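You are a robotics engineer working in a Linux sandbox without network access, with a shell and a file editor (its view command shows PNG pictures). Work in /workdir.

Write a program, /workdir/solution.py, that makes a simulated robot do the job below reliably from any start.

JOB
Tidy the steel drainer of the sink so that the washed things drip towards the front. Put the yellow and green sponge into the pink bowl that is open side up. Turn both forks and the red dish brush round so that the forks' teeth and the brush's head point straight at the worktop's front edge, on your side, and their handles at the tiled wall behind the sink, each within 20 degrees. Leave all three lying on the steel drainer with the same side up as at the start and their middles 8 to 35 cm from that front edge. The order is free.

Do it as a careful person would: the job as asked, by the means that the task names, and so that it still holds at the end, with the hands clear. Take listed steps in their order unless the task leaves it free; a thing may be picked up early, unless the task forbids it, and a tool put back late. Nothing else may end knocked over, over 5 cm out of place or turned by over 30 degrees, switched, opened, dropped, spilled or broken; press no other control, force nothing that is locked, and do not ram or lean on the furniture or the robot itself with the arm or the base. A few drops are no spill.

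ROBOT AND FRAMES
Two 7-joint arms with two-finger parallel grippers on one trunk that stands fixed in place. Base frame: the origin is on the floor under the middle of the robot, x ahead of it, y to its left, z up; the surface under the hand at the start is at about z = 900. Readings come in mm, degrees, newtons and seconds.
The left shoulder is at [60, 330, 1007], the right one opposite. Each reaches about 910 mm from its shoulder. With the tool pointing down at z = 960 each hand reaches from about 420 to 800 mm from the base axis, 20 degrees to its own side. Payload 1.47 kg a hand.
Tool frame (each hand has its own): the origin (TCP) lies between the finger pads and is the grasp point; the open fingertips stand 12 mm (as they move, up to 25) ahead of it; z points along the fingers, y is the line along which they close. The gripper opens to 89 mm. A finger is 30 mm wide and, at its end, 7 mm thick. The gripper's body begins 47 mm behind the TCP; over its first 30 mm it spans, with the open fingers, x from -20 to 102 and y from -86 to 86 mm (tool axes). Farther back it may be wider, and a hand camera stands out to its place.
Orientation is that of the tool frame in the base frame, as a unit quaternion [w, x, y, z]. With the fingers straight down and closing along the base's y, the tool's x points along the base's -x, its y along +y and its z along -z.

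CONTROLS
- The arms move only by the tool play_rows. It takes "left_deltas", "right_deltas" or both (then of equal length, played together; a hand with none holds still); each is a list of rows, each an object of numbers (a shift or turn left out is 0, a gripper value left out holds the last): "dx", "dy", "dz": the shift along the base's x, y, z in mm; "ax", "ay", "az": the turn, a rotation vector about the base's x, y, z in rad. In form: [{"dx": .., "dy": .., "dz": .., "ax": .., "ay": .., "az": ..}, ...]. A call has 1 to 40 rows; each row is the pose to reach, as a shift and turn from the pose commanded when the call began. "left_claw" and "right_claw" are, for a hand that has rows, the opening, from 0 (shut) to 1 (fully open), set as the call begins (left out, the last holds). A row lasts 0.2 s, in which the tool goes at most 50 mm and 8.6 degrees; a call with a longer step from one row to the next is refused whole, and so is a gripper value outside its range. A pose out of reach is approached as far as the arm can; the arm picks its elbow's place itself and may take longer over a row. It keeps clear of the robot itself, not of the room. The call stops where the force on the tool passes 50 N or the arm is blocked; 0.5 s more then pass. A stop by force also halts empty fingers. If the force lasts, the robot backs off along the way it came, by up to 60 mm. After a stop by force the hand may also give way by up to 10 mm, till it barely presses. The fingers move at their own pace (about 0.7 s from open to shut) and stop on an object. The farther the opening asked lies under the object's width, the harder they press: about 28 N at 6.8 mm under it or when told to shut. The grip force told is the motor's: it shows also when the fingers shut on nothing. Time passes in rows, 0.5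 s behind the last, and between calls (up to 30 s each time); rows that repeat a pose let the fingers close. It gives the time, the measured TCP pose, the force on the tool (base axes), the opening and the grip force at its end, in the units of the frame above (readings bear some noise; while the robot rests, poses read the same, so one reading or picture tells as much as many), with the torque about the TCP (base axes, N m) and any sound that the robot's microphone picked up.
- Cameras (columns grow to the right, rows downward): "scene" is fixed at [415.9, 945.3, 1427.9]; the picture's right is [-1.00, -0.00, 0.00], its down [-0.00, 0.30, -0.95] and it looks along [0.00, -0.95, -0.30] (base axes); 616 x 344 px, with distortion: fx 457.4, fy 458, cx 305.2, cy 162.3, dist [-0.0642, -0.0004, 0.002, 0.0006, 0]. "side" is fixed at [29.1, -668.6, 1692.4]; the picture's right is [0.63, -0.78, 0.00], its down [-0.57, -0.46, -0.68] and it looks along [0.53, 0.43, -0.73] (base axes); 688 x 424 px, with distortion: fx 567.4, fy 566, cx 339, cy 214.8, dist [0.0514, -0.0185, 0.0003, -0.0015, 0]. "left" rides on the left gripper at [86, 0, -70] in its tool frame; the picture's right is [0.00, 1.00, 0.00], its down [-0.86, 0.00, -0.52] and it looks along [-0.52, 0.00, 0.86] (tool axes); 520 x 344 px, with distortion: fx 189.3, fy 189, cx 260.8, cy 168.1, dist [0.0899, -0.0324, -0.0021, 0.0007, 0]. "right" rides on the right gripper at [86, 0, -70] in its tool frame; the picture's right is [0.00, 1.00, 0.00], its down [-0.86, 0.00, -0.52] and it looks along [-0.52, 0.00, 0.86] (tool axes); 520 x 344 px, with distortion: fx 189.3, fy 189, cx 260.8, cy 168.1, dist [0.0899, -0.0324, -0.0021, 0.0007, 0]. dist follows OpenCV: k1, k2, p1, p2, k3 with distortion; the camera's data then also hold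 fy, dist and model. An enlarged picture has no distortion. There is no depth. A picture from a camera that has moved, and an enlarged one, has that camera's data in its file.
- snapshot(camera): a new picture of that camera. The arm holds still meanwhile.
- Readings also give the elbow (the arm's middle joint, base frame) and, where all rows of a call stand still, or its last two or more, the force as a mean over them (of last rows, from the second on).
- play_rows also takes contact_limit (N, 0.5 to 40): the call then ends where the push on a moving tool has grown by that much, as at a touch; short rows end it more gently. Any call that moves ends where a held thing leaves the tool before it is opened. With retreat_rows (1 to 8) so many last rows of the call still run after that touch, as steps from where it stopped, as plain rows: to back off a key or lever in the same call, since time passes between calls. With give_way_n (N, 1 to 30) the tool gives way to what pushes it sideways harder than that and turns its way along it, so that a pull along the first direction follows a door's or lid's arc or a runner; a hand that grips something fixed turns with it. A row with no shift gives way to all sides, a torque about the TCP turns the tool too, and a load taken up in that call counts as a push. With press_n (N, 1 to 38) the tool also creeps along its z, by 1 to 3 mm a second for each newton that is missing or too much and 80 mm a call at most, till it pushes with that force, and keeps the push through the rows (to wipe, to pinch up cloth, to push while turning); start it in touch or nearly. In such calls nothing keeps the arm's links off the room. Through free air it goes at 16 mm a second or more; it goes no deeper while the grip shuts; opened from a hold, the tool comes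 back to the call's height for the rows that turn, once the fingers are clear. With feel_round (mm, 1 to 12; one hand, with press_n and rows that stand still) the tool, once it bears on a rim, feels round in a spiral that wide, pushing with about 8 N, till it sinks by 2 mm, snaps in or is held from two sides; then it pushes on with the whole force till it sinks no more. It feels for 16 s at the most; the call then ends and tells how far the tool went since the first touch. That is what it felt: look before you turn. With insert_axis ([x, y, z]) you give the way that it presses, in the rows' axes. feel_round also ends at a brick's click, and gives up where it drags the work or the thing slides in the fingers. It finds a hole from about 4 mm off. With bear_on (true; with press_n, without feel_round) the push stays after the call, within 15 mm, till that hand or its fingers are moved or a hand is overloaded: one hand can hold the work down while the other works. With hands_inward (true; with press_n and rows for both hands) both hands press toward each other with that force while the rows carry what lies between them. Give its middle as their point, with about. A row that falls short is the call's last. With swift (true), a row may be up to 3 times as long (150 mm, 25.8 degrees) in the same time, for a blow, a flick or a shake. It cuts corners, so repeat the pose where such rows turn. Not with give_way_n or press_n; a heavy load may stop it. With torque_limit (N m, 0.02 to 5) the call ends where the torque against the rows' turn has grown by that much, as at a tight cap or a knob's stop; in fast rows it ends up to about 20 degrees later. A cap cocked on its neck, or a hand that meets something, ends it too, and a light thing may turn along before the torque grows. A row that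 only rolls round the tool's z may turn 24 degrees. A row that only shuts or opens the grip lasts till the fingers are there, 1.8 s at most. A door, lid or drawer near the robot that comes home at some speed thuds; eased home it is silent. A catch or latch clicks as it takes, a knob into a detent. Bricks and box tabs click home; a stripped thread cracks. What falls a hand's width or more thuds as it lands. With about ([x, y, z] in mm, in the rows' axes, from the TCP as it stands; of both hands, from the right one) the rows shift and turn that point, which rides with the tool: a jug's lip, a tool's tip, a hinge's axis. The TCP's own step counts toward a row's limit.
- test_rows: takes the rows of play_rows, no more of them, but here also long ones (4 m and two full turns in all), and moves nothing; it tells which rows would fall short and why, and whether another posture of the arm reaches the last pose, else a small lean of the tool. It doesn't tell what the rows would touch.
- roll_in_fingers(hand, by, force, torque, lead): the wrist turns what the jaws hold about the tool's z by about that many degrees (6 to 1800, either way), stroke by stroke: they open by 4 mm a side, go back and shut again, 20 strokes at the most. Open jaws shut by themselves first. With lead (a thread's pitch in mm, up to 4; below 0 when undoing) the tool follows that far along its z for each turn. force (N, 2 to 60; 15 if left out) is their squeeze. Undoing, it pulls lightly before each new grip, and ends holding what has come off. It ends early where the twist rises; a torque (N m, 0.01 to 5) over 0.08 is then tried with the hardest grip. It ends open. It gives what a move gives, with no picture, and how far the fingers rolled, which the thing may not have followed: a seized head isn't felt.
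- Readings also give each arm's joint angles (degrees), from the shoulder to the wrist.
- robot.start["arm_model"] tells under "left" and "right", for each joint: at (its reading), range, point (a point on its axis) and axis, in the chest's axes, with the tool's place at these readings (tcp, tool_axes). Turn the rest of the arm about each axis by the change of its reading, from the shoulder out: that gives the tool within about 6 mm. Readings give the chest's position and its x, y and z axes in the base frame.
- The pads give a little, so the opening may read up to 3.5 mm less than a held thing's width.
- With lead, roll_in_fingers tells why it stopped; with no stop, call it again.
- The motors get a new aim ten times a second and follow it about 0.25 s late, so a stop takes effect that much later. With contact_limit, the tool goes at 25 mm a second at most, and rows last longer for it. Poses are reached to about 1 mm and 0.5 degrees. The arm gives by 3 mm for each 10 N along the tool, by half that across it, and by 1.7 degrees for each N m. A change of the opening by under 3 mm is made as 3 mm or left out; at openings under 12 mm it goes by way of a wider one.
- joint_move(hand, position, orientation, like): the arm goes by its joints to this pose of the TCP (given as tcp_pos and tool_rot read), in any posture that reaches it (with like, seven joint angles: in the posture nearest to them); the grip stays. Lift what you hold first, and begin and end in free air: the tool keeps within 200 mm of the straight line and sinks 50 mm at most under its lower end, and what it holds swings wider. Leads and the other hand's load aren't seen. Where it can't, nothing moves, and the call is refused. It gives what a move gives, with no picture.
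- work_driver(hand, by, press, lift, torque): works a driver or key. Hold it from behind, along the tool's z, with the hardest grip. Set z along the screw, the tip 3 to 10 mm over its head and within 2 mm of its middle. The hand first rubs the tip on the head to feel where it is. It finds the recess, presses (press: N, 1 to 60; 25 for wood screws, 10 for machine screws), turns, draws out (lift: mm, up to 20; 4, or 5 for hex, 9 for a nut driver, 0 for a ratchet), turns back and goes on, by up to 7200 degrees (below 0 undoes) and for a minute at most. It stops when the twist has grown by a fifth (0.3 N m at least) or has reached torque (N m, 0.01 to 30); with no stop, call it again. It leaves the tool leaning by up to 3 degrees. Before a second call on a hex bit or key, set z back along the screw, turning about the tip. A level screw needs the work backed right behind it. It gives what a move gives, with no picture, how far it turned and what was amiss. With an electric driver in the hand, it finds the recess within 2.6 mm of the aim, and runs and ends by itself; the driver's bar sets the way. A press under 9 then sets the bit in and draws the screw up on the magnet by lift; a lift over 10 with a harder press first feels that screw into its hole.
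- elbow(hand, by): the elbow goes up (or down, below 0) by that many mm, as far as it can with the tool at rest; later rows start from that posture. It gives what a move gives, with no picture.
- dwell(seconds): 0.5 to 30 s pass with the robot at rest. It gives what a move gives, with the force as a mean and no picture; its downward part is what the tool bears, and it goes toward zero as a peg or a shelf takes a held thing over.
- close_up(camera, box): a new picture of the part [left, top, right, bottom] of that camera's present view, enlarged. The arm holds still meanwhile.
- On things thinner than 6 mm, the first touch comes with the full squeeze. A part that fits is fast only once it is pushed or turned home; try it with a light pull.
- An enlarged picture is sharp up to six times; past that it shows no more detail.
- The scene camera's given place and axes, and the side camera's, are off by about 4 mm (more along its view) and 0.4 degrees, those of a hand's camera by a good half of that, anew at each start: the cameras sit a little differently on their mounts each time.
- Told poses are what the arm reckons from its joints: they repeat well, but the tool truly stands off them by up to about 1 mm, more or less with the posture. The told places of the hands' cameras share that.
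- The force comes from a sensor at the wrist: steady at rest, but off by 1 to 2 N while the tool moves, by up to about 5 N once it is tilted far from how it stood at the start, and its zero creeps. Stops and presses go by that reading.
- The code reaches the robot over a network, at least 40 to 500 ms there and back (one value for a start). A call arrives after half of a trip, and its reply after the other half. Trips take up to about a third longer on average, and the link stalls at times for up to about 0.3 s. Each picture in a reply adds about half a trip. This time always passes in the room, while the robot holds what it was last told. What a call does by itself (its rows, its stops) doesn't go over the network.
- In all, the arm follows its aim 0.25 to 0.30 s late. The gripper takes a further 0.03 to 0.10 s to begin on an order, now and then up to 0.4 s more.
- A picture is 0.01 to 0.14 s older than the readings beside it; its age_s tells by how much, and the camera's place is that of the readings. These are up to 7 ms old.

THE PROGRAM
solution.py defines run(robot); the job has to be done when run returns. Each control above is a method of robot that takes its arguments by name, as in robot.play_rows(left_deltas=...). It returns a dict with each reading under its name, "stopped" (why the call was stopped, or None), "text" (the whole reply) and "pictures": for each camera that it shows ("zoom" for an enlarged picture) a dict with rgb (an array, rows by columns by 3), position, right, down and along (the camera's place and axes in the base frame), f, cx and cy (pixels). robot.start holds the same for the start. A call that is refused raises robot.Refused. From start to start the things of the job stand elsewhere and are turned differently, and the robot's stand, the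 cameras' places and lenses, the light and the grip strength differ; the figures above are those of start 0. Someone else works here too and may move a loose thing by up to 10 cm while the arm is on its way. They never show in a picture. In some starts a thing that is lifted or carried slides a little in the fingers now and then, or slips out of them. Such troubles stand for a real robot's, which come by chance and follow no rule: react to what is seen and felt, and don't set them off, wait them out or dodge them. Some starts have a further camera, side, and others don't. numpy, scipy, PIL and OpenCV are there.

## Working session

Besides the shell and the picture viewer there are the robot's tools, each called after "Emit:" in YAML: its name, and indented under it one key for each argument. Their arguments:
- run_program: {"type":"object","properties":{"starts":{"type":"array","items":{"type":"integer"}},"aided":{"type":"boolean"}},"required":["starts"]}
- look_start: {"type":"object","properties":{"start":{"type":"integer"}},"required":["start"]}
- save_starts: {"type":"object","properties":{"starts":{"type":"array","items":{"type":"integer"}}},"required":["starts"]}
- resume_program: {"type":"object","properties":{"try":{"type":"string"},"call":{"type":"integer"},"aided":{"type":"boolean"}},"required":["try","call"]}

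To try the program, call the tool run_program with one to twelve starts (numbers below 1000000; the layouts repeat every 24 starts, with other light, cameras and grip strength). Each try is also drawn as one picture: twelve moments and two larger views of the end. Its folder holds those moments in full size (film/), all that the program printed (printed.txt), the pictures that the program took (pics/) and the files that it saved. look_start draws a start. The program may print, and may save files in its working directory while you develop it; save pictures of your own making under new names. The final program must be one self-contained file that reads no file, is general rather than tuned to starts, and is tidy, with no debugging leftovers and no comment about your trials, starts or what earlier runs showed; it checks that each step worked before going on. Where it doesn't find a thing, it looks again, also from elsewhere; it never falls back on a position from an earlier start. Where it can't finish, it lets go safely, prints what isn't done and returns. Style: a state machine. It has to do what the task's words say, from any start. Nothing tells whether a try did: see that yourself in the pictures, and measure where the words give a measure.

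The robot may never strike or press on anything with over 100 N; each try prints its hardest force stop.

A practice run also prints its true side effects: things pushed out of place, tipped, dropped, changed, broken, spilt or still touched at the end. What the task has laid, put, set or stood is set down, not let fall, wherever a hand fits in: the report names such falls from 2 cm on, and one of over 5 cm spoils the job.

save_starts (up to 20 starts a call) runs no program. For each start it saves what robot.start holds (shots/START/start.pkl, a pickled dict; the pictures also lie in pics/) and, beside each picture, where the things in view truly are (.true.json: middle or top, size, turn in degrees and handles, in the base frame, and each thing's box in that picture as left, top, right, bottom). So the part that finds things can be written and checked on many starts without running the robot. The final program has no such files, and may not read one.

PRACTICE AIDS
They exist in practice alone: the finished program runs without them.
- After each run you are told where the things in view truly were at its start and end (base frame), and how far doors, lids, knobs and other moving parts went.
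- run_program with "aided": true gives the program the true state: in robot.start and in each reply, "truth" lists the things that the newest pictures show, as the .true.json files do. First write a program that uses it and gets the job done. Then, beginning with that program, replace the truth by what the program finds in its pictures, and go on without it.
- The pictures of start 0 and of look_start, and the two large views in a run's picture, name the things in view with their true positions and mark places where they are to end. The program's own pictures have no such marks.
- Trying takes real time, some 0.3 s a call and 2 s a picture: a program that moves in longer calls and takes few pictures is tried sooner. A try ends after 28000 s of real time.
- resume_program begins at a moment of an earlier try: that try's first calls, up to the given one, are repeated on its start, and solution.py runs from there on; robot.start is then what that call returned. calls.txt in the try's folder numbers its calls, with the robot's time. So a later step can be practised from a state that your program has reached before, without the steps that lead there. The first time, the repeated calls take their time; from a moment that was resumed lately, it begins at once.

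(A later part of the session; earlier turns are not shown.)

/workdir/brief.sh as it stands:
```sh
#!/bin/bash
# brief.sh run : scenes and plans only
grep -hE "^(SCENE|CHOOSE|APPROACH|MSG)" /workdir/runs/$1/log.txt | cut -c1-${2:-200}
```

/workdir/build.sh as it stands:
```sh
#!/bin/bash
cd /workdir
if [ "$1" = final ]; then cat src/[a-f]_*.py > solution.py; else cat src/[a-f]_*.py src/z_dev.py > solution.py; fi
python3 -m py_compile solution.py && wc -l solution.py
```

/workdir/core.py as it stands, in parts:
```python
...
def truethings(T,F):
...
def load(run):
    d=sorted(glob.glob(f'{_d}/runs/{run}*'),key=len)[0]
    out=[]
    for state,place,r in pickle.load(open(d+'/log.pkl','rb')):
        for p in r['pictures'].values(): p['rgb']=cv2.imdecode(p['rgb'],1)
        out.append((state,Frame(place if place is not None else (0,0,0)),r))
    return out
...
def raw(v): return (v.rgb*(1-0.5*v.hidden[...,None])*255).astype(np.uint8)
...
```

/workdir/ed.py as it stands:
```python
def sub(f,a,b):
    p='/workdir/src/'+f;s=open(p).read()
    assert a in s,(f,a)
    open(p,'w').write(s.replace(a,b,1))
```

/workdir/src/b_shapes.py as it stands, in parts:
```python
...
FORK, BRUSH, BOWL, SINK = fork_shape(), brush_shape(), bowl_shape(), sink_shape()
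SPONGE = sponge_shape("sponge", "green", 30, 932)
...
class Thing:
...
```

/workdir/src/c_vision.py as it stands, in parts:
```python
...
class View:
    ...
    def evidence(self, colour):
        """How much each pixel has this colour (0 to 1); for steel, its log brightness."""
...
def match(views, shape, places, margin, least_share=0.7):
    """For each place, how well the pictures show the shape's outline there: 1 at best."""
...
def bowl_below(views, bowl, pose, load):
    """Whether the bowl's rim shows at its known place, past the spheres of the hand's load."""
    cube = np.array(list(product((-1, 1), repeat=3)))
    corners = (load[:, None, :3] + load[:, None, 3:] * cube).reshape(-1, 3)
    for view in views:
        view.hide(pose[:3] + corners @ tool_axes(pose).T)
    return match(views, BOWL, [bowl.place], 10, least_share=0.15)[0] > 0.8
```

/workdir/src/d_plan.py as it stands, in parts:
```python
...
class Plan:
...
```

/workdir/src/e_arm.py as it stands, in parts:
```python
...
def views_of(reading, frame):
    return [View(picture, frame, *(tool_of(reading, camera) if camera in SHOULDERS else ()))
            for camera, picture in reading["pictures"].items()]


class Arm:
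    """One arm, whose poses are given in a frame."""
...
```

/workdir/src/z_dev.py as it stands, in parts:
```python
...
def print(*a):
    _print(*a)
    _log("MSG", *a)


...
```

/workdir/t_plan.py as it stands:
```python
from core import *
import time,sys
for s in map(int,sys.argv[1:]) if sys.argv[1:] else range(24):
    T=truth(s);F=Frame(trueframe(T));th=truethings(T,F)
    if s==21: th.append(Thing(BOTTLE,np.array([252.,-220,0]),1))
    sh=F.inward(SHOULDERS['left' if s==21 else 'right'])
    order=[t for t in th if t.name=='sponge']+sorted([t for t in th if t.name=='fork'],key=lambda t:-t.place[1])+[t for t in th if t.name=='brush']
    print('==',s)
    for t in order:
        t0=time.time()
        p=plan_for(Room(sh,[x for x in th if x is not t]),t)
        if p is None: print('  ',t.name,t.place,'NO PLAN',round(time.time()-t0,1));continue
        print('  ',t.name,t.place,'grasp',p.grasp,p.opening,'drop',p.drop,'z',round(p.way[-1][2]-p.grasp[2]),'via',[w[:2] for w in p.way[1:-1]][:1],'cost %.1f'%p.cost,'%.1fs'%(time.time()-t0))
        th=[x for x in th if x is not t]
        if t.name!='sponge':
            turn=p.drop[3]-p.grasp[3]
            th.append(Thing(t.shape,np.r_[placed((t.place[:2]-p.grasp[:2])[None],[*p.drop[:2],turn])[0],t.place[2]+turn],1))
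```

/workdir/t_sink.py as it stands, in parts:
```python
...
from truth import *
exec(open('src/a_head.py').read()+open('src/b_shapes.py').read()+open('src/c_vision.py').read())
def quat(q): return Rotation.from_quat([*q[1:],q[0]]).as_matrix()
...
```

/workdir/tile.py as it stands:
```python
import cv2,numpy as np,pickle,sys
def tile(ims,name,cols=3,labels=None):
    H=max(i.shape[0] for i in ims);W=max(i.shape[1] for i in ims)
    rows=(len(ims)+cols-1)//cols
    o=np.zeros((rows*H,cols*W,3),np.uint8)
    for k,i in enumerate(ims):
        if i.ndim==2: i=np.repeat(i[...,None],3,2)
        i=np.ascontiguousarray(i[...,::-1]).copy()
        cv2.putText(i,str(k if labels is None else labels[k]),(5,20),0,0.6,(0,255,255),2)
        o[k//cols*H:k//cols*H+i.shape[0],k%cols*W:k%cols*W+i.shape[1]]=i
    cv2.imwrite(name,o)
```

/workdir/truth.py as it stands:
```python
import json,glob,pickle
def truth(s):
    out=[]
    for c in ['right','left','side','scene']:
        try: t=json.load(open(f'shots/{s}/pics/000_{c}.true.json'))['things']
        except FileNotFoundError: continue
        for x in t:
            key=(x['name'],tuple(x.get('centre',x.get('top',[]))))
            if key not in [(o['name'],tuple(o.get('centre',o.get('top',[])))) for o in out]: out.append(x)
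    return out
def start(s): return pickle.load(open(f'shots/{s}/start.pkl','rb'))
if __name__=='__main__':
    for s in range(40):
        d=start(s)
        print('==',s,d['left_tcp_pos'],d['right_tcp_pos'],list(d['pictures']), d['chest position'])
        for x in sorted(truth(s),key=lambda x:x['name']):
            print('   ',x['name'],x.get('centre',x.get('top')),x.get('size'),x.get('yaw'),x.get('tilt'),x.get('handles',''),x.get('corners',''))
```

```bash
cd /workdir && ./build.sh && python3 t_plan.py | grep -E "==|sponge|NO PLAN" | paste - - | cut -c1-200; cat > t_bowl.py <<'E'
from core import *
import glob
for d in sorted(glob.glob('runs/00[789]_start*')):
    n=d.split('/')[-1]
    L=load(n)
    for s,F,r in L:
        if s=='CARRY':
            v=views_of(r,F)
            tb=[t for t in truethings(r['truth'],F) if t.shape is BOWL][0]
            class R: start=r
            arm=Arm(R,list(r['pictures'])[0]);arm.frame=F
            p=Plan(Thing(SPONGE,np.zeros(3),1),np.array([0,0,930.8,0,0]),88)
            ok=bowl_below(v,tb,arm.pose,p.load())
            offs=np.array([(0,0,0),(-5,0,0),(5,0,0),(0,5,0),(15,0,0),(-15,0,0),(0,15,0),(30,0,0),(-30,0,0),(0,30,0),(-50,0,0)])
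            print(n,ok,np.round(100*match(v,BOWL,tb.place+offs,10,0.15)).astype(int))
            break
E
python3 t_bowl.py
```

```text
1182 solution.py
== 0	   sponge [ 50.   53.  104.8] grasp [ 50.   53.  930.8 -75.2   0. ] 88.8 drop [430. -65. 960.   0.   0.] z 92 via [] cost 4.6 0.3s
== 1	   sponge [155.   56.  163.8] grasp [155.   56.  930.8 -16.2   0. ] 88.8 drop [ 489. -139.  960.    0.   10.] z 107 via [] cost 5.8 0.3s
== 2	   sponge [64.  91.  65.4] grasp [ 64.   91.  930.8  65.4   0. ] 88.8 drop [ 434. -142.  960.    0.   20.] z 107 via [] cost 6.7 0.3s
== 3	   sponge [ 73.   16.  160.3] grasp [ 73.   16.  930.8 -19.7   0. ] 88.8 drop [440.  95. 960.   0.  10.] z 107 via [] cost 5.8 0.3s
== 4	   sponge [ 51.  49. 105.] grasp [ 51.   49.  930.8 -75.    0. ] 88.8 drop [529.  -55.7 960.  -60.   20. ] z 107 via [] cost 7.0 0.3s
== 5	   sponge [327.   15.    8.3] grasp [327.   15.  930.8   8.3   0. ] 88.8 drop [ 527. -196.  960.    0.   28.] z 107 via [] cost 7.3 0.2s
== 6	   sponge [170.   63.    9.7] grasp [170.   63.  930.8   9.7   0. ] 88.8 drop [424. -22. 960.   0.   0.] z 92 via [] cost 4.4 0.2s
== 7	   sponge [304.   54.  178.7] grasp [304.   54.  930.8  -1.3   0. ] 88.8 drop [ 489. -141.  960.    0.   20.] z 107 via [] cost 6.6 0.3s
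== 8	   sponge [ 68.   84.  155.7] grasp [ 68.   84.  930.8 -24.3   0. ] 88.8 drop [456.  34. 960.   0.  20.] z 107 via [] cost 6.6 0.3s
== 9	   sponge [225.   48.  100.9] grasp [225.   48.  930.8 -79.1   0. ] 88.8 drop [ 430. -141.  960.    0.    0.] z 92 via [] cost 4.6 0.2s
== 10	   sponge [172.   28.  168.4] grasp [172.   28.  930.8 -11.6   0. ] 88.8 drop [533. -54. 960.   0.  28.] z 107 via [] cost 7.3 0.3s
== 11	   sponge [64.  85.  73.8] grasp [ 64.   85.  930.8  73.8   0. ] 88.8 drop [528. -47. 960.   0.  36.] z 107 via [] cost 8.6 0.3s
== 12	   sponge [135.   52.  177.4] grasp [135.   52.  930.8  -2.6   0. ] 88.8 drop [ 426. -184.  960.    0.    0.] z 92 via [] cost 4.4 0.2s
== 13	   sponge [ 45.   53.  105.4] grasp [ 45.   53.  930.8 -74.6   0. ] 88.8 drop [ 454. -117.  960.    0.   20.] z 107 via [] cost 6.7 0.3s
== 14	   sponge [143.   58.   77.8] grasp [143.   58.  930.8  77.8   0. ] 88.8 drop [424. -67. 960.   0.   0.] z 92 via [] cost 4.6 0.2s
== 15	   sponge [90.  56.  78.4] grasp [ 90.   56.  930.8  78.4   0. ] 88.8 drop [528. -35. 960.   0.  36.] z 107 via [] cost 8.6 0.3s
== 16	   sponge [284.   45.  152.6] grasp [284.   45.  930.8 -27.4   0. ] 88.8 drop [513. -38. 960.   0.  20.] z 107 via [] cost 6.6 0.3s
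== 17	   sponge [264.  -23.  169.7] grasp [264.  -23.  930.8 -10.3   0. ] 88.8 drop [ 514. -168.  960.    0.   20.] z 107 via [] cost 6.6 0.3s
== 18	   sponge [ 67.   33.  174.9] grasp [ 67.   33.  930.8  -5.1   0. ] 88.8 drop [419. -58. 960.   0.  10.] z 107 via [] cost 5.7 0.3s
== 19	   sponge [231.  -15.    3.8] grasp [231.  -15.  930.8   3.8   0. ] 88.8 drop [533. -42. 960.   0.  28.] z 107 via [] cost 7.3 0.3s
== 20	   sponge [68.  50.  99.7] grasp [ 68.   50.  930.8 -80.3   0. ] 88.8 drop [518. -73. 960.   0.  36.] z 107 via [] cost 8.6 0.3s
== 21	   sponge [246.1  48.1 172.3] grasp [ 246.1   48.1  930.8 -187.7    0. ] 88.8 drop [458.3 -17.5 960.  -30.   36. ] z 107 via [array([240.,  60.])] cost 9.0 0.5s
== 22	   sponge [166.   65.  167.7] grasp [166.   65.  930.8 -12.3   0. ] 88.8 drop [ 486. -169.  960.    0.   20.] z 107 via [] cost 6.6 0.3s
== 23	   sponge [352.   54.  133.2] grasp [352.   54.  930.8 -46.8   0. ] 88.8 drop [ 519.4 -169.7  960.   -15.    36. ] z 107 via [] cost 8.6 0.4s
007_start0 True [100 100 100  97  73  48  43  41  62  25  30]
008_start12 True [100  75 100 100 100  43  35  47  17  22  46]
008_start2 True [ 94  74 100  98  91  78  59  38  26  21   0]
008_start21 True [100 100 100 100  39  66  62  15  29  33  29]
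008_start7 True [100 100 100 100  57  43  47  31  63  19   0]
009_start17 True [100 100 100 100  70  43  40  32  57  25  19]
009_start20 True [100  93 100 100  70  65  30  30   0   0   0]
009_start21 True [100 100 100 100  40  65  64  15  29  33  29]
009_start23 True [100 100 100 100  34  56  40   0  56   3  37]
009_start3 True [100  73 100  80  90  -2  53  36  20  19   1]
009_start4 True [100 100 100 100  62  62  45  37  57  25  -7]
009_start5 True [100 100 100 100  74  38  43  32  57  25  19]
009_start8 True [100 100 100 100  61  46  50  31  67  19   0]
```

```bash
cd /workdir && python3 - <<'E'
from ed import sub
sub('c_vision.py','''    return match(views, BOWL, [bowl.place], 10, least_share=0.15)[0] > 0.8''','''    nearby = bowl.place + list(product((-6, 0, 6), (-6, 0, 6), [0]))
    return match(views, BOWL, nearby, 10, least_share=0.15).max() > 0.85''')
E
./build.sh && python3 t_bowl.py | awk '{printf "%s ",$2}'
cat > judge.py <<'E'
"""judge.py: paste run_program's text on stdin -> checks of the end state"""
import re,sys,numpy as np
txt=sys.stdin.read()
for m in re.finditer(r'start (\d+): (.*?)\n(?:truly, at the start.*?: (.*?)\n)truly, at the end.*?: (.*?)\n',txt,re.S):
    pass
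E
```

```text
1183 solution.py
True True True True True True True True True True True True True 
```

Emit:
run_program:
  starts: [116,107,121,102,105,106]

```text
start 116: the program ran to its end; ended at 185 s after 112 calls; force stops 0; side effects: none; picture: runs/013_start116/film.png
truly, at the start (base frame, mm): sponge middle [403.0, -270.0, 918.0]; mixing bowl middle [835.0, -393.0, 941.0], turned -33.0 degrees; fork middle [494.0, -185.0, 906.0], turned -90.0 degrees; steel drainer top [550.0, -320.0, 902.0], turned -90.0 degrees; fork middle [558.0, -337.0, 906.0], turned -86.0 degrees; dish brush middle [561.0, -433.0, 922.0], turned -11.0 degrees; dish soap bottle middle [573.0, -540.0, 1000.0], turned -90.0 degrees
truly, at the end (base frame, mm): sponge middle [861.0, -390.0, 946.0]; mixing bowl middle [835.0, -393.0, 941.0], turned -33.0 degrees; fork middle [539.0, -212.0, 906.0], turned 90.0 degrees; steel drainer top [550.0, -320.0, 902.0], turned -90.0 degrees; fork middle [535.0, -282.0, 906.0], turned 90.0 degrees; dish brush middle [535.0, -382.0, 922.0], turned 180.0 degrees; plug middle [854.0, -70.0, 918.0], turned -90.0 degrees; filter tap lever middle [899.0, -206.0, 985.0], turned to -0.0 degrees (shut 0.0, open 60.0); water bottle middle [876.0, 110.0, 1045.0], turned -90.0 degrees; dish soap bottle middle [573.0, -540.0, 1000.0], turned -90.0 degrees
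truly, parts that move: filter tap lever turns from 0 (shut) to 60 (open) degrees: -0 at the start, -0 to -0 on the way, -0 at the end; worktop lamp switch turns from -7 (shut) to 7 (open) degrees: 7 at the start, 7 to 7 on the way, 7 at the end
The drainer is tidy.

start 107: the program ran to its end; ended at 221 s after 128 calls; force stops 0; side effects: none; picture: runs/013_start107/film.png
truly, at the start (base frame, mm): sponge middle [399.0, -185.0, 918.0]; mixing bowl middle [845.0, -317.0, 941.0], turned -29.0 degrees; fork middle [561.0, -174.0, 906.0], turned -90.0 degrees; steel drainer top [550.0, -270.0, 902.0], turned -90.0 degrees; fork middle [557.0, -289.0, 906.0], turned -57.0 degrees; dish brush middle [530.0, -419.0, 922.0], turned 0.0 degrees; dish soap bottle middle [640.0, -529.0, 1000.0], turned -90.0 degrees; water bottle middle [876.0, 160.0, 1045.0], turned -90.0 degrees
truly, at the end (base frame, mm): sponge middle [873.0, -316.0, 947.0]; mixing bowl middle [845.0, -317.0, 941.0], turned -29.0 degrees; fork middle [543.0, -159.0, 906.0], turned 89.0 degrees; steel drainer top [550.0, -270.0, 902.0], turned -90.0 degrees; fork middle [542.0, -228.0, 906.0], turned 89.0 degrees; dish brush middle [544.0, -358.0, 922.0], turned -180.0 degrees; plug middle [854.0, -20.0, 918.0], turned -90.0 degrees; filter tap lever middle [899.0, -156.0, 985.0], turned to -0.0 degrees (shut 0.0, open 60.0); water bottle middle [876.0, 160.0, 1045.0], turned -90.0 degrees
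truly, parts that move: filter tap lever turns from 0 (shut) to 60 (open) degrees: -0 at the start, -0 to -0 on the way, -0 at the end; worktop lamp switch turns from -7 (shut) to 7 (open) degrees: 7 at the start, 7 to 7 on the way, 7 at the end
The sponge is not where it was: looking again.
The drainer is tidy.

start 121: the program ran to its end; ended at 273 s after 146 calls; force stops 0; side effects: none; picture: runs/013_start121/film.png
truly, at the start (base frame, mm): sponge middle [390.0, -264.0, 918.0]; mixing bowl middle [719.0, -459.0, 941.0], turned -176.0 degrees; fork middle [362.0, -185.0, 906.0], turned -90.0 degrees; steel drainer top [450.0, -320.0, 902.0], turned -90.0 degrees; fork middle [352.0, -350.0, 906.0], turned -90.0 degrees; dish brush middle [357.0, -439.0, 921.0], turned -14.0 degrees; dish soap bottle middle [441.0, -540.0, 1000.0], turned -90.0 degrees; plug middle [754.0, -70.0, 918.0], turned -90.0 degrees; water bottle middle [776.0, 110.0, 1045.0], turned -90.0 degrees
truly, at the end (base frame, mm): sponge middle [729.0, -459.0, 938.0]; mixing bowl middle [719.0, -459.0, 941.0], turned -176.0 degrees; fork middle [438.0, -211.0, 906.0], turned 90.0 degrees; steel drainer top [450.0, -320.0, 902.0], turned -90.0 degrees; fork middle [438.0, -282.0, 906.0], turned 90.0 degrees; dish brush middle [434.0, -382.0, 922.0], turned 179.0 degrees; kitchen sink tap spout middle [682.0, 342.0, 1174.0], turned to 0.0 degrees (shut 0.0, open 60.0); dish soap bottle middle [441.0, -540.0, 1000.0], turned -90.0 degrees
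truly, parts that move: kitchen sink tap spout turns from 0 (shut) to 60 (open) degrees: 0 at the start, 0 to 0 on the way, 0 at the end; filter tap lever turns from 0 (shut) to 60 (open) degrees: -0 at the start, -0 to -0 on the way, -0 at the end; worktop lamp switch turns from -7 (shut) to 7 (open) degrees: 7 at the start, 7 to 7 on the way, 7 at the end; pan cupboard door turns from 0 (shut) to 100 (open) degrees: 0 at the start, 0 to 0 on the way, 0 at the end
The drainer is tidy.

start 102: the program ran to its end; ended at 229 s after 136 calls; force stops 0; side effects: none; picture: runs/013_start102/film.png
truly, at the start (base frame, mm): sponge middle [455.0, -207.0, 918.0]; mixing bowl middle [709.0, -292.0, 941.0], turned 53.0 degrees; fork middle [453.0, -135.0, 906.0], turned -90.0 degrees; steel drainer top [500.0, -270.0, 902.0], turned -90.0 degrees; fork middle [443.0, -300.0, 906.0], turned -90.0 degrees; dish brush middle [422.0, -380.0, 921.0], turned 0.0 degrees; dish soap bottle middle [532.0, -490.0, 1000.0], turned -90.0 degrees; wooden mortar middle [640.0, -266.0, 1552.0], turned -90.0 degrees
truly, at the end (base frame, mm): sponge middle [712.0, -291.0, 940.0]; mixing bowl middle [709.0, -292.0, 941.0], turned 53.0 degrees; fork middle [486.0, -163.0, 906.0], turned 90.0 degrees; steel drainer top [500.0, -270.0, 902.0], turned -90.0 degrees; fork middle [492.0, -227.0, 906.0], turned 81.0 degrees; dish brush middle [459.0, -354.0, 922.0], turned 180.0 degrees; plug middle [804.0, -20.0, 918.0], turned -90.0 degrees; filter tap lever middle [849.0, -156.0, 985.0], turned to -0.0 degrees (shut 0.0, open 60.0); kitchen sink tap spout middle [732.0, 392.0, 1174.0], turned to 0.0 degrees (shut 0.0, open 60.0); water bottle middle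 [826.0, 160.0, 1045.0], turned -90.0 degrees; dish soap bottle middle [532.0, -490.0, 1000.0], turned -90.0 degrees
truly, parts that move: kitchen sink tap spout turns from 0 (shut) to 60 (open) degrees: 0 at the start, 0 to 0 on the way, 0 at the end; filter tap lever turns from 0 (shut) to 60 (open) degrees: -0 at the start, -0 to -0 on the way, -0 at the end; worktop lamp switch turns from -7 (shut) to 7 (open) degrees: 7 at the start, 7 to 7 on the way, 7 at the end
CARRY: stopped in row 3 (right hand): the held thing left the tool; the commanded pose is now the measured one
The drainer is tidy.

start 105: the program ran to its end; ended at 194 s after 124 calls; force stops 0; side effects: none; picture: runs/013_start105/film.png
truly, at the start (base frame, mm): sponge middle [460.0, -272.0, 918.0]; mixing bowl middle [665.0, -461.0, 941.0], turned -9.0 degrees; fork middle [422.0, -185.0, 906.0], turned -90.0 degrees; steel drainer top [450.0, -320.0, 902.0], turned -90.0 degrees; fork middle [412.0, -350.0, 906.0], turned -90.0 degrees; dish brush middle [353.0, -431.0, 921.0], turned 15.0 degrees; dish soap bottle middle [501.0, -540.0, 1000.0], turned -90.0 degrees
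truly, at the end (base frame, mm): sponge middle [665.0, -460.0, 939.0]; mixing bowl middle [665.0, -461.0, 941.0], turned -9.0 degrees; fork middle [442.0, -216.0, 906.0], turned 90.0 degrees; steel drainer top [450.0, -320.0, 902.0], turned -90.0 degrees; fork middle [442.0, -286.0, 906.0], turned 90.0 degrees; dish brush middle [439.0, -376.0, 922.0], turned 179.0 degrees; kitchen sink tap spout middle [682.0, 342.0, 1174.0], turned to 0.0 degrees (shut 0.0, open 60.0); plug middle [754.0, -70.0, 918.0], turned -90.0 degrees; filter tap lever middle [799.0, -206.0, 985.0], turned to -0.0 degrees (shut 0.0, open 60.0); water bottle middle [776.0, 110.0, 1045.0], turned -90.0 degrees; dish soap bottle middle [501.0, -540.0, 1000.0], turned -90.0 degrees
truly, parts that move: kitchen sink tap spout turns from 0 (shut) to 60 (open) degrees: 0 at the start, 0 to 0 on the way, 0 at the end; filter tap lever turns from 0 (shut) to 60 (open) degrees: -0 at the start, -0 to -0 on the way, -0 at the end; worktop lamp switch turns from -7 (shut) to 7 (open) degrees: 7 at the start, 7 to 7 on the way, 7 at the end
The drainer is tidy.

start 106: the program ran to its end; ended at 244 s after 146 calls; force stops 0; side effects: none; picture: runs/013_start106/film.png
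truly, at the start (base frame, mm): sponge middle [457.0, -242.0, 918.0]; mixing bowl middle [804.0, -324.0, 941.0], turned 70.0 degrees; fork middle [511.0, -156.0, 906.0], turned -90.0 degrees; steel drainer top [500.0, -270.0, 902.0], turned -90.0 degrees; fork middle [501.0, -321.0, 906.0], turned -90.0 degrees; dish brush middle [480.0, -401.0, 922.0], turned 0.0 degrees; dish soap bottle middle [590.0, -511.0, 1000.0], turned -90.0 degrees
truly, at the end (base frame, mm): sponge middle [817.0, -324.0, 939.0]; mixing bowl middle [804.0, -324.0, 941.0], turned 70.0 degrees; fork middle [486.0, -158.0, 906.0], turned 90.0 degrees; steel drainer top [500.0, -270.0, 902.0], turned -90.0 degrees; fork middle [484.0, -228.0, 906.0], turned 90.0 degrees; dish brush middle [480.0, -339.0, 922.0], turned -179.0 degrees; plug middle [804.0, -20.0, 918.0], turned -90.0 degrees; filter tap lever middle [849.0, -156.0, 985.0], turned to -0.0 degrees (shut 0.0, open 60.0); kitchen sink tap spout middle [732.0, 392.0, 1174.0], turned to 0.0 degrees (shut 0.0, open 60.0); water bottle middle [826.0, 160.0, 1045.0], turned -90.0 degrees
truly, parts that move: kitchen sink tap spout turns from 0 (shut) to 60 (open) degrees: 0 at the start, 0 to 0 on the way, 0 at the end; filter tap lever turns from 0 (shut) to 60 (open) degrees: -0 at the start, -0 to -0 on the way, -0 at the end; worktop lamp switch turns from -7 (shut) to 7 (open) degrees: 7 at the start, 7 to 7 on the way, 7 at the end
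GRASP: the fingers did not get the brush
The drainer is tidy.
```

```bash
cd /workdir && for s in 107 102 106 121; do echo "== $s"; ./brief.sh 013_start$s 210; done
```

```text
== 107
SCENE [ 342.8 -263.2   -0.2]  sponge(56,81|74)0.94 fork(219,93|-1)0.72 fork(216,-23|32)0.76 brush(187,-153|-1)0.91 bowl(503,-50|0)0.74 bottle(301,-261|0)0.77 cpu 1.8
CHOOSE sponge [55.6 80.8 73.9] 0.94 grasp [ 55.6  80.8 930.8  73.9   0. ] 88.8 drop [521.1 -50.  960.    0.   36. ] z 1038
MSG The sponge is not where it was: looking again.
APPROACH sponge [55.6 80.8 73.9] 0.94 grasp [ 55.6  80.8 930.8  73.9   0. ] 88.8 drop [521.1 -50.  960.    0.   36. ] z 1038
SCENE [ 341.2 -262.3   -0.4]  sponge(56,79|72)0.95 fork(220,93|-1)0.75 fork(217,-23|32)0.77 brush(190,-153|-1)0.90 bowl(506,-50|0)0.72 bottle(304,-263|0)0.77 cpu 2.3
CHOOSE sponge [56.4 79.2 72. ] 0.95 grasp [ 56.4  79.2 930.8  72.    0. ] 88.8 drop [524.5 -49.6 960.    0.   36. ] z 1038
APPROACH sponge [54.1 78.  74.7] 0.50 grasp [ 54.1  78.  930.8  74.7   0. ] 88.8 drop [524.5 -49.6 960.    0.   36. ] z 1038
SCENE [ 341.1 -261.7   -0.5] home fork(222,93|-1)0.73 fork(218,-24|32)0.77 brush(190,-154|-1)0.91 bowl(508,-49|0)0.73 bottle(305,-262|0)0.77 cpu 1.7
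CHOOSE fork [222.   92.7  -1.3] 0.73 grasp [222.   92.7 926.7  -1.3   0. ] 31 drop [200.  105.  926.7 180.    0. ] z 949
APPROACH fork [219.6  91.8  -0. ] 0.97 grasp [219.6  91.8 926.7  -0.    0. ] 31 drop [200.  105.  926.7 180.    0. ] z 949
SCENE [ 339.9 -260.4   -0.6] home fork(205,108|179)0.81 fork(218,-24|32)0.77 brush(191,-154|-1)0.90 bowl(506,-49|0)0.73 bottle(306,-261|0)0.77 cpu 1.8
CHOOSE fork [218.4 -24.3  32. ] 0.77 grasp [218.4 -24.3 926.7  32.    0. ] 31 drop [200.   35.  926.7 180.    0. ] z 949
APPROACH fork [217.5 -22.8  32.7] 0.97 grasp [217.5 -22.8 926.7  32.7   0. ] 31 drop [200.   35.  926.7 180.    0. ] z 949
SCENE [ 341.1 -261.4   -0.5] home fork(204,108|179)0.80 fork(203,38|179)0.85 brush(190,-154|-0)0.91 bowl(505,-49|0)0.76 bottle(305,-261|0)0.77 cpu 1.8
CHOOSE brush [ 189.6 -153.9   -0.4] 0.91 grasp [ 179.6 -153.9  933.3   -0.4    0. ] 54 drop [ 210.   -95.   933.3 -180.     0. ] z 955
APPROACH brush [ 193.7 -154.8   -0.4] 1.00 grasp [ 183.7 -154.7  933.3   -0.4    0. ] 54 drop [ 210.   -95.   933.3 -180.     0. ] z 955
SCENE [ 341.1 -262.5   -0.4] home fork(204,109|180)0.84 fork(202,39|179)0.86 brush(209,-91|-180)0.95 bowl(503,-47|0)0.73 bottle(305,-262|0)0.79 cpu 1.8
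MSG The drainer is tidy.
== 102
SCENE [ 286.3 -267.    -0.2]  sponge(169,63|10)0.91 fork(165,135|-0)0.93 fork(156,-30|-0)0.92 brush(131,-110|-0)0.93 bowl(421,-20|0)0.97 bottle(246,-216|0)0.83 cpu 2.3
CHOOSE sponge [168.6  63.2   9.9] 0.91 grasp [168.6  63.2 930.8   9.9   0. ] 88.8 drop [420.7 -20.5 960.    0.    0. ] z 1023
APPROACH sponge [165.1  60.    9.8] 0.96 grasp [165.1  60.  930.8   9.8   0. ] 88.8 drop [420.7 -20.5 960.    0.    0. ] z 1023
SCENE [ 286.4 -266.5   -0.3] home fork(165,134|-0)0.93 fork(156,-30|-0)0.92 brush(132,-111|-0)0.93 bowl(416,-20|0)0.76 bottle(246,-216|0)0.83 cpu 1.8
CHOOSE fork [164.6 134.4  -0.3] 0.93 grasp [164.6 134.4 926.7  -0.3   0. ] 31 drop [200.  105.  926.7 180.    0. ] z 949
APPROACH fork [164.6 134.1   0.2] 1.00 grasp [164.6 134.1 926.7   0.2   0. ] 31 drop [200.  105.  926.7 180.    0. ] z 949
SCENE [ 286.3 -266.9   -0.3] home fork(198,107|-180)0.87 fork(156,-30|-0)0.92 brush(131,-111|-0)0.94 bowl(416,-21|0)0.79 bottle(246,-216|0)0.82 cpu 2.1
CHOOSE fork [155.6 -29.9  -0.1] 0.92 grasp [155.6 -29.9 926.7  -0.1   0. ] 31 drop [200.   35.  926.7 180.    0. ] z 949
APPROACH fork [155.1 -30.4   0.1] 1.00 grasp [155.1 -30.4 926.7   0.1   0. ] 31 drop [200.   35.  926.7 180.    0. ] z 949
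SCENE [ 287.  -267.5   -0.1] home fork(197,107|-180)0.88 fork(196,37|-180)0.88 brush(131,-110|-0)0.93 bowl(416,-21|0)0.74 bottle(246,-217|0)0.81 cpu 2.1
CHOOSE brush [ 131.  -110.2   -0.3] 0.93 grasp [ 121.  -110.2  933.3   -0.3    0. ] 54 drop [ 185.   -85.   933.3 -180.     0. ] z 955
APPROACH brush [ 130.  -110.9   -0.2] 0.99 grasp [ 120.  -110.9  933.3   -0.2    0. ] 54 drop [ 185.   -85.   933.3 -180.     0. ] z 955
MSG CARRY: stopped in row 3 (right hand): the held thing left the tool; the commanded pose is now the measured one
SCENE [ 287.  -267.5   -0.1] home fork(197,107|-180)0.87 fork(204,43|171)0.87 brush(198,-25|-26)0.95 bowl(416,-21|0)0.77 bottle(246,-217|0)0.82 cpu 1.8
CHOOSE brush [197.7 -24.6 -25.5] 0.95 grasp [188.7 -20.3 933.3 -25.5   0. ] 54 drop [ 185.   -85.   933.3 -180.     0. ] z 955
APPROACH brush [198.5 -25.5 -25.8] 0.90 grasp [189.5 -21.1 933.3 -25.8   0. ] 54 drop [ 185.   -85.   933.3 -180.     0. ] z 955
SCENE [ 285.9 -266.7   -0.3] home fork(198,107|-180)0.88 fork(205,43|172)0.86 brush(172,-83|-180)0.92 bowl(416,-20|0)0.70 bottle(246,-216|0)0.82 cpu 1.9
MSG The drainer is tidy.
== 106
SCENE [ 286.1 -261.7   -0.3]  sponge(170,23|169)0.85 fork(224,111|-1)0.70 fork(216,-56|-0)0.74 brush(191,-136|-0)0.87 bowl(514,-56|0)0.78 bottle(306,-241|0)0.76 cpu 1.9
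CHOOSE sponge [170.2  23.  168.6] 0.85 grasp [170.2  23.  930.8 -11.4   0. ] 88.8 drop [524.  -55.9 960.    0.   20. ] z 1038
APPROACH sponge [170.4  18.8 173.2] 0.73 grasp [170.4  18.8 930.8  -6.8   0. ] 88.8 drop [524.  -55.9 960.    0.   20. ] z 1038
SCENE [ 285.7 -261.5   -0.3] home fork(225,111|-0)0.78 fork(216,-55|-0)0.84 brush(192,-136|-0)0.87 bowl(518,-56|0)0.91 bottle(306,-242|0)0.79 cpu 4.9
CHOOSE fork [225.  111.5  -0.1] 0.78 grasp [225.  111.5 926.7  -0.1   0. ] 31 drop [200.  105.  926.7 180.    0. ] z 949
APPROACH fork [223.7 109.2  -0.1] 0.96 grasp [223.7 109.2 926.7  -0.1   0. ] 31 drop [200.  105.  926.7 180.    0. ] z 949
SCENE [ 286.3 -261.6   -0.3] home fork(199,109|180)0.77 fork(215,-56|-1)0.73 brush(191,-136|-0)0.86 bowl(511,-56|0)0.82 bottle(306,-241|0)0.76 cpu 1.9
CHOOSE fork [214.9 -56.1  -0.6] 0.73 grasp [214.9 -56.1 926.7  -0.6   0. ] 31 drop [200.   35.  926.7 180.    0. ] z 949
APPROACH fork [212.8 -56.2   0.2] 0.92 grasp [212.8 -56.2 926.7   0.2   0. ] 31 drop [200.   35.  926.7 180.    0. ] z 949
SCENE [ 286.  -261.7   -0.3] home fork(200,109|-180)0.80 fork(198,38|-180)0.84 brush(191,-136|-0)0.86 bowl(510,-55|0)0.78 bottle(306,-241|0)0.77 cpu 2.0
CHOOSE brush [ 191.2 -135.9   -0.2] 0.86 grasp [ 181.2 -135.9  933.3   -0.2    0. ] 54 drop [ 210.   -85.   933.3 -180.     0. ] z 955
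APPROACH brush [ 193.9 -136.9   -0.3] 0.99 grasp [ 183.9 -136.9  933.3   -0.3    0. ] 54 drop [ 210.   -85.   933.3 -180.     0. ] z 955
MSG GRASP: the fingers did not get the brush
SCENE [ 286.6 -262.    -0.2] home fork(199,109|180)0.79 fork(197,38|180)0.84 brush(237,-192|-2)0.91 bowl(510,-56|0)0.81 bottle(309,-253|0)0.70 cpu 2.2
CHOOSE brush [ 236.9 -192.    -1.9] 0.91 grasp [ 211.9 -191.1  933.3 -181.9    0. ] 54 drop [225.  -75.  933.3   0.    0. ] z 1105
APPROACH brush [ 232.1 -196.7   -2. ] 0.91 grasp [ 207.2 -195.8  933.3 -182.     0. ] 54 drop [225.  -75.  933.3   0.    0. ] z 1145
SCENE [ 285.9 -260.8   -0.4] home fork(199,109|-180)0.80 fork(198,38|-180)0.85 brush(196,-73|-179)0.93 bowl(512,-55|0)0.79 bottle(306,-241|0)0.78 cpu 1.9
MSG The drainer is tidy.
== 121
SCENE [ 236.6 -315.4   -0.3]  sponge(152,53|-16)0.88 fork(124,133|-0)0.96 fork(115,-32|-0)0.95 brush(119,-122|-14)0.91 bowl(483,-140|0)0.87 bottle(205,-222|0)0.80 cpu 2.2
CHOOSE sponge [152.2  53.1 -16.2] 0.88 grasp [152.2  53.1 930.8 -16.2   0. ] 88.8 drop [ 488.1 -140.4  960.     0.    10. ] z 1038
APPROACH sponge [151.4  49.5 -12.1] 0.87 grasp [151.4  49.5 930.8 -12.1   0. ] 88.8 drop [ 488.1 -140.4  960.     0.    10. ] z 1038
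SCENE [ 235.7 -315.    -0.4] home fork(125,133|-0)0.98 fork(116,-33|-0)0.95 brush(120,-123|-14)0.89 bowl(484,-141|0)0.75 bottle(206,-225|0)0.77 cpu 1.8
CHOOSE fork [125.  132.8  -0.1] 0.98 grasp [125.  132.8 926.7  -0.1   0. ] 31 drop [200.  105.  926.7 180.    0. ] z 949
APPROACH fork [125.6 131.1   0.1] 1.00 grasp [125.6 131.1 926.7   0.1   0. ] 31 drop [200.  105.  926.7 180.    0. ] z 949
SCENE [ 236.9 -315.9   -0.2] home fork(201,107|-180)0.84 fork(114,-32|-0)0.96 brush(118,-122|-14)0.90 bowl(484,-142|0)0.92 bottle(204,-223|0)0.82 cpu 5.5
CHOOSE fork [114.4 -32.4  -0.3] 0.96 grasp [114.4 -32.4 926.7  -0.3   0. ] 31 drop [200.   35.  926.7 180.    0. ] z 949
APPROACH fork [115.2 -33.3  -0. ] 1.00 grasp [115.2 -33.3 926.7  -0.    0. ] 31 drop [200.   35.  926.7 180.    0. ] z 949
SCENE [ 236.5 -315.5   -0.3] home fork(201,107|-180)0.84 fork(201,36|-180)0.88 brush(119,-122|-14)0.91 bowl(483,-141|0)0.92 bottle(204,-224|0)0.81 cpu 5.2
CHOOSE brush [ 119.3 -122.   -14.2] 0.91 grasp [  95.1 -115.9  933.3  -14.2    0. ] 54 drop [ 225.   -65.   933.3 -180.     0. ] z 955
APPROACH brush [ 118.6 -122.8  -14.4] 0.97 grasp [  94.4 -116.6  933.3  -14.4    0. ] 54 drop [ 225.   -65.   933.3 -180.     0. ] z 955
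SCENE [ 236.5 -315.5   -0.3] home fork(201,107|-180)0.85 fork(201,36|-180)0.88 brush(200,-64|180)0.94 bowl(484,-141|0)0.88 bottle(204,-221|0)0.85 cpu 4.7
MSG The drainer is tidy.
```

```bash
cd /workdir && grep -B8 -A6 "^MSG GRASP" runs/013_start106/log.txt | cut -c1-200; echo; grep -B8 -A6 "^MSG CARRY" runs/013_start102/log.txt | cut -c1-200
```

```text
SCENE [ 286.  -261.7   -0.3] home fork(200,109|-180)0.80 fork(198,38|-180)0.84 brush(191,-136|-0)0.86 bowl(510,-55|0)0.78 bottle(306,-241|0)0.77 cpu 2.0
CHOOSE brush [ 191.2 -135.9   -0.2] 0.86 grasp [ 181.2 -135.9  933.3   -0.2    0. ] 54 drop [ 210.   -85.   933.3 -180.     0. ] z 955
    98 t164 r [ 215.1  189.8 1140.7  -19.8   15.2] o54.1 g0.0 F[0.2, -0.3, 0.1]  q [ -3   0  39  92 -13  80  57] ez 1300  
    99 t166 r [ 181.2 -135.6 1032.9   -0.4   -0. ] o54.1 g0.0 F[0.0, 0.0, 0.1]  q [-15 -13   5 120   1  73 -10] ez 1304  
APPROACH brush [ 193.9 -136.9   -0.3] 0.99 grasp [ 183.9 -136.9  933.3   -0.3    0. ] 54 drop [ 210.   -85.   933.3 -180.     0. ] z 955
   101 t168 r [ 184.1 -136.4  973.5   -0.3   -0.3] o54.1 g0.0 F[0.2, -0.1, 0.3]  q [-15 -10   5 127   1  64 -10] ez 1305  
   102 t171 r [ 184.  -137.6  933.3   -0.4    0.2] o54.1 g0.1 F[0.2, -0.2, -0.1]  q [-15  -8   5 132   1  56 -10] ez 1304  
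   103 t173 r [ 183.9 -137.5  933.3   -0.4    0.2] o0.0 g22.6 F[0.1, 0.1, 0.1]  q [-15  -8   5 132   1  56 -10] ez 1304  
MSG GRASP: the fingers did not get the brush
   104 t174 r [ 183.9 -137.5  933.2   -0.4    0.2] o54.1 g0.0 F[0.0, -0.1, -0.1]  q [-15  -8   5 132   1  56 -10] ez 1304  
   105 t175 r [ 183.2 -137.2  975.6   -0.5    0.2] o54.1 g0.0 F[0.1, 0.1, -0.1]  q [-15 -11   5 127   1  64 -10] ez 1305  
   106 t176 r [ 183.5 -137.4 1029.    -0.4    0.5] o54.1 g0.0 F[0.0, 0.1, -0.1]  q [-15 -13   4 120   1  72 -10] ez 1304  
   107 t178 r [ 120.6   30.  1140.8   -0.1   13.6] o54.1 g0.1 F[0.2, 0.0, -0.1]  q [ -8 -34  18 121   8  78   8] ez 1277  
   108 t180 r [ 120.6   29.8 1140.6    0.4   14. ] o54.1 g0.0 F[0.1, 0.0, -0.1] ELBOW q [  7 -33   8 122   1  77  14] ez 1281  
   109 t181 r [ 120.6   29.9 1140.6    0.4   13.9] o88.7 g0.0 F[0.1, 0.2, 0.0]  q [  7 -33   8 122   1  77  14] ez 1281  

    92 t161 r [ 120.  -110.1 1033.4   -0.2    0.2] o53.5 g0.0 F[0.1, 0.0, 0.3]  q [ -8 -25   0 130   0  75  -8] ez 1295  
APPROACH brush [ 130.  -110.9   -0.2] 0.99 grasp [ 120.  -110.9  933.3   -0.2    0. ] 54 drop [ 185.   -85.   933.3 -180.     0. ] z 955
    94 t163 r [ 121.6 -110.7  973.2   -0.3    0.1] o53.5 g0.0 F[0.0, 0.1, 0.5]  q [ -8 -23   0 139   0  64  -7] ez 1297  
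    95 t166 r [ 119.9 -110.8  933.4   -0.2   -0. ] o53.5 g0.0 F[0.0, 0.1, 0.3]  q [ -8 -21   0 144   0  57  -8] ez 1299  
    96 t168 r [ 119.8 -110.9  933.4    0.2    0. ] o22.4 g27.8 F[0.0, -0.3, 0.2]  q [ -8 -21   0 144   0  57  -8] ez 1299  
    97 t169 r [ 119.5 -110.7  955.4   -0.2   -0.3] o22.4 g27.7 F[0.0, -0.2, -0.6]  q [ -8 -22   0 141   0  62  -8] ez 1298  
    98 t171 r [201.3 -19.6 958.4 -27.3   0.3] o14.3 g28.2 F[-1.8, -1.4, 5.0]  q [ -6  -7  12 126   1  61  32] ez 1304  
    99 t172 r [202.3 -18.2 959.3 -40.6   0.5] o0.0 g22.2 F[0.0, 0.2, 1.0]  q [ -7  -7  12 126   2  60  45] ez 1304 STOP stopped in row 3 (right hand): the held thing left the tool 
MSG CARRY: stopped in row 3 (right hand): the held thing left the tool; the commanded pose is now the measured one
   100 t174 r [202.  -18.6 959.4 -40.6   0.4] o54.0 g0.1 F[-0.1, 0.0, 0.0]  q [ -7  -7  12 126   2  61  45] ez 1304  
   101 t175 r [202.5 -18.9 974.9 -40.6   0.5] o53.5 g0.1 F[-0.2, 0.2, -0.1]  q [ -7  -8  12 124   2  63  45] ez 1304  
   102 t176 r [ 202.2  -19.2 1030.2  -40.7    0.4] o53.5 g0.1 F[0.2, -0.1, 0.0]  q [ -7 -10  12 117   2  72  45] ez 1304  
   103 t178 r [ 119.5   30.  1139.2    0.3   14. ] o54.0 g0.1 F[-0.3, 0.1, -0.5]  q [  4 -33  10 122   2  77  12] ez 1280  
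   104 t179 r [ 119.4   30.  1139.7    0.2   14. ] o88.8 g0.0 F[-0.1, 0.1, -0.4]  q [  4 -33  10 122   2  77  12] ez 1280  
   106 t182 r [ 150.5 -140.  1139.8   -0.1   19.9] o88.8 g0.0 F[-0.4, 0.6, -0.2]  q [ -1 -33 -10 125  -2  68  -9] ez 1281  
```

```bash
cd /workdir && python3 - <<'E'
from core import *
ims=[];lab=[]
for n in ('013_start107','013_start106'):
    L=load(n)
    s,F,r=[x for x in L if x[0]=='APPROACH'][0]
    v=views_of(r,F)[0]
    ims+=[cv2.resize(raw(v),(390,258)),cv2.resize((np.nan_to_num(v.evidence('green'))*255).astype(np.uint8),(390,258))]
    s,F,r=L[2]
    v=views_of(r,F)[0]
    ims+=[cv2.resize(raw(v),(390,258)),cv2.resize((np.nan_to_num(v.evidence('pink'))*255).astype(np.uint8),(390,258))]
    s,F,r=[x for x in L if x[0]=='APPROACH'][0]
    v=views_of(r,F)[0]
    hsv=cv2.cvtColor(cv2.GaussianBlur(v.rgb,(0,0),.7),cv2.COLOR_RGB2HSV)
    np.set_printoptions(precision=2)
    for row in range(105,170,8): print(n,row,hsv[row,[245,260,275]].tolist().__repr__()[:0],np.round(hsv[row,[245,260,275]],2).ravel())
tile(ims,'view/sheet.png',4)
E
grep -A12 "^APPROACH brush" runs/009_start17/log.txt | head -12 | cut -c1-180
```

```text
013_start107 105  [71.36  0.67  0.4  69.8   0.68  0.42 67.32  0.66  0.42]
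013_start107 113  [111.73   0.68   0.36 109.3    0.63   0.4  107.59   0.61   0.34]
013_start107 121  [112.66   0.67   0.34 110.54   0.63   0.4  107.96   0.63   0.38]
013_start107 129  [112.37   0.69   0.36 110.3    0.65   0.38 108.19   0.62   0.4 ]
013_start107 137  [110.88   0.67   0.37 113.46   0.64   0.36 108.72   0.64   0.41]
013_start107 145  [109.72   0.65   0.37 113.01   0.66   0.38 109.46   0.65   0.3 ]
013_start107 153  [110.35   0.63   0.39 110.59   0.67   0.32 112.39   0.65   0.29]
013_start107 161  [110.07   0.65   0.38 109.16   0.65   0.29 113.42   0.65   0.28]
013_start107 169  [108.81   0.63   0.42 113.31   0.65   0.3  116.93   0.65   0.26]
013_start106 105  [107.65   0.69   0.32 107.89   0.7    0.34 108.46   0.68   0.36]
013_start106 113  [106.42   0.7    0.35 107.17   0.69   0.36 106.47   0.68   0.37]
013_start106 121  [104.34   0.71   0.34 106.38   0.71   0.32 106.15   0.68   0.36]
013_start106 129  [101.24   0.71   0.32 107.93   0.7    0.37 105.5    0.69   0.37]
013_start106 137  [101.52   0.68   0.38 103.97   0.69   0.34 105.92   0.68   0.39]
013_start106 145  [ 96.24   0.69   0.36 100.44   0.69   0.33 104.59   0.68   0.37]
013_start106 153  [ 92.33   0.69   0.36  99.32   0.69   0.34 103.93   0.69   0.36]
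013_start106 161  [ 86.62   0.68   0.34 100.33   0.69   0.36 103.73   0.69   0.37]
013_start106 169  [ 88.84   0.66   0.4   99.3    0.69   0.36 102.39   0.69   0.35]
APPROACH brush [ 191.9 -178.4   -0.6] 0.97 grasp [ 181.9 -178.3  933.3   -0.6    0. ] 54 drop [ 210.   -75.   933.3 -180.     0. ] z 955
TRUE  bottle(302,-286,1000|-90|0) bowl(501,-168,941|3|0) brush(192,-178,920|-0|5) fork(197,35,906|180|0) fork(204,104,906|180|0) sponge(517,-167,939|nan|None)
    91 t155 r [ 181.2 -178.1  972.8   -0.8   -0.1] o53.5 g0.0 F[0.0, 0.3, -0.2]  q [-19  -8   3 125   0  63 -16] ez 1305  
    92 t157 r [ 181.7 -178.1  933.2   -0.8   -0.1] o53.5 g0.1 F[0.0, -0.1, -0.3]  q [-19  -6   3 129   1  57 -16] ez 1304  
    93 t159 r [ 181.8 -178.2  933.4   -0.8   -0. ] o22.0 g28.2 F[0.0, -0.1, -0.3]  q [-19  -6   3 129   1  57 -16] ez 1304  
    94 t160 r [ 182.5 -178.3  954.9   -0.3    0. ] o22.0 g28.1 F[0.0, 0.0, -1.3]  q [-19  -7   3 127   0  60 -16] ez 1304  
    95 t162 r [208.1 -83.8 959.4  -0.6   0.5] o0.0 g22.5 F[0.1, 0.2, -0.4]  q [-13  -6   9 125   1  60  -4] ez 1304 STOP stopped in row 6 (right hand): the held thing left the tool
MSG CARRY: stopped in row 6 (right hand): the held thing left the tool; the commanded pose is now the measured one
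    96 t164 r [208.  -84.1 959.2  -0.6   0.6] o53.5 g0.1 F[0.0, -0.1, -0.4]  q [-13  -6   9 125   1  60  -4] ez 1304  
    97 t165 r [207.9 -84.1 974.3  -0.6   0.6] o53.5 g0.0 F[-0.4, -0.1, -0.7]  q [-13  -7   9 124   2  63  -4] ez 1304  
    98 t166 r [ 207.9  -84.4 1030.1   -0.6    0.5] o53.5 g0.1 F[0.3, -0.2, -0.6]  q [-13  -9   9 116   1  72  -4] ez 1304  
    99 t168 r [ 119.9   30.1 1139.9   -0.    14. ] o53.5 g0.0 F[0.5, 0.1, -0.6]  q [ -6 -35  16 122   7  77   7] ez 1277  
```

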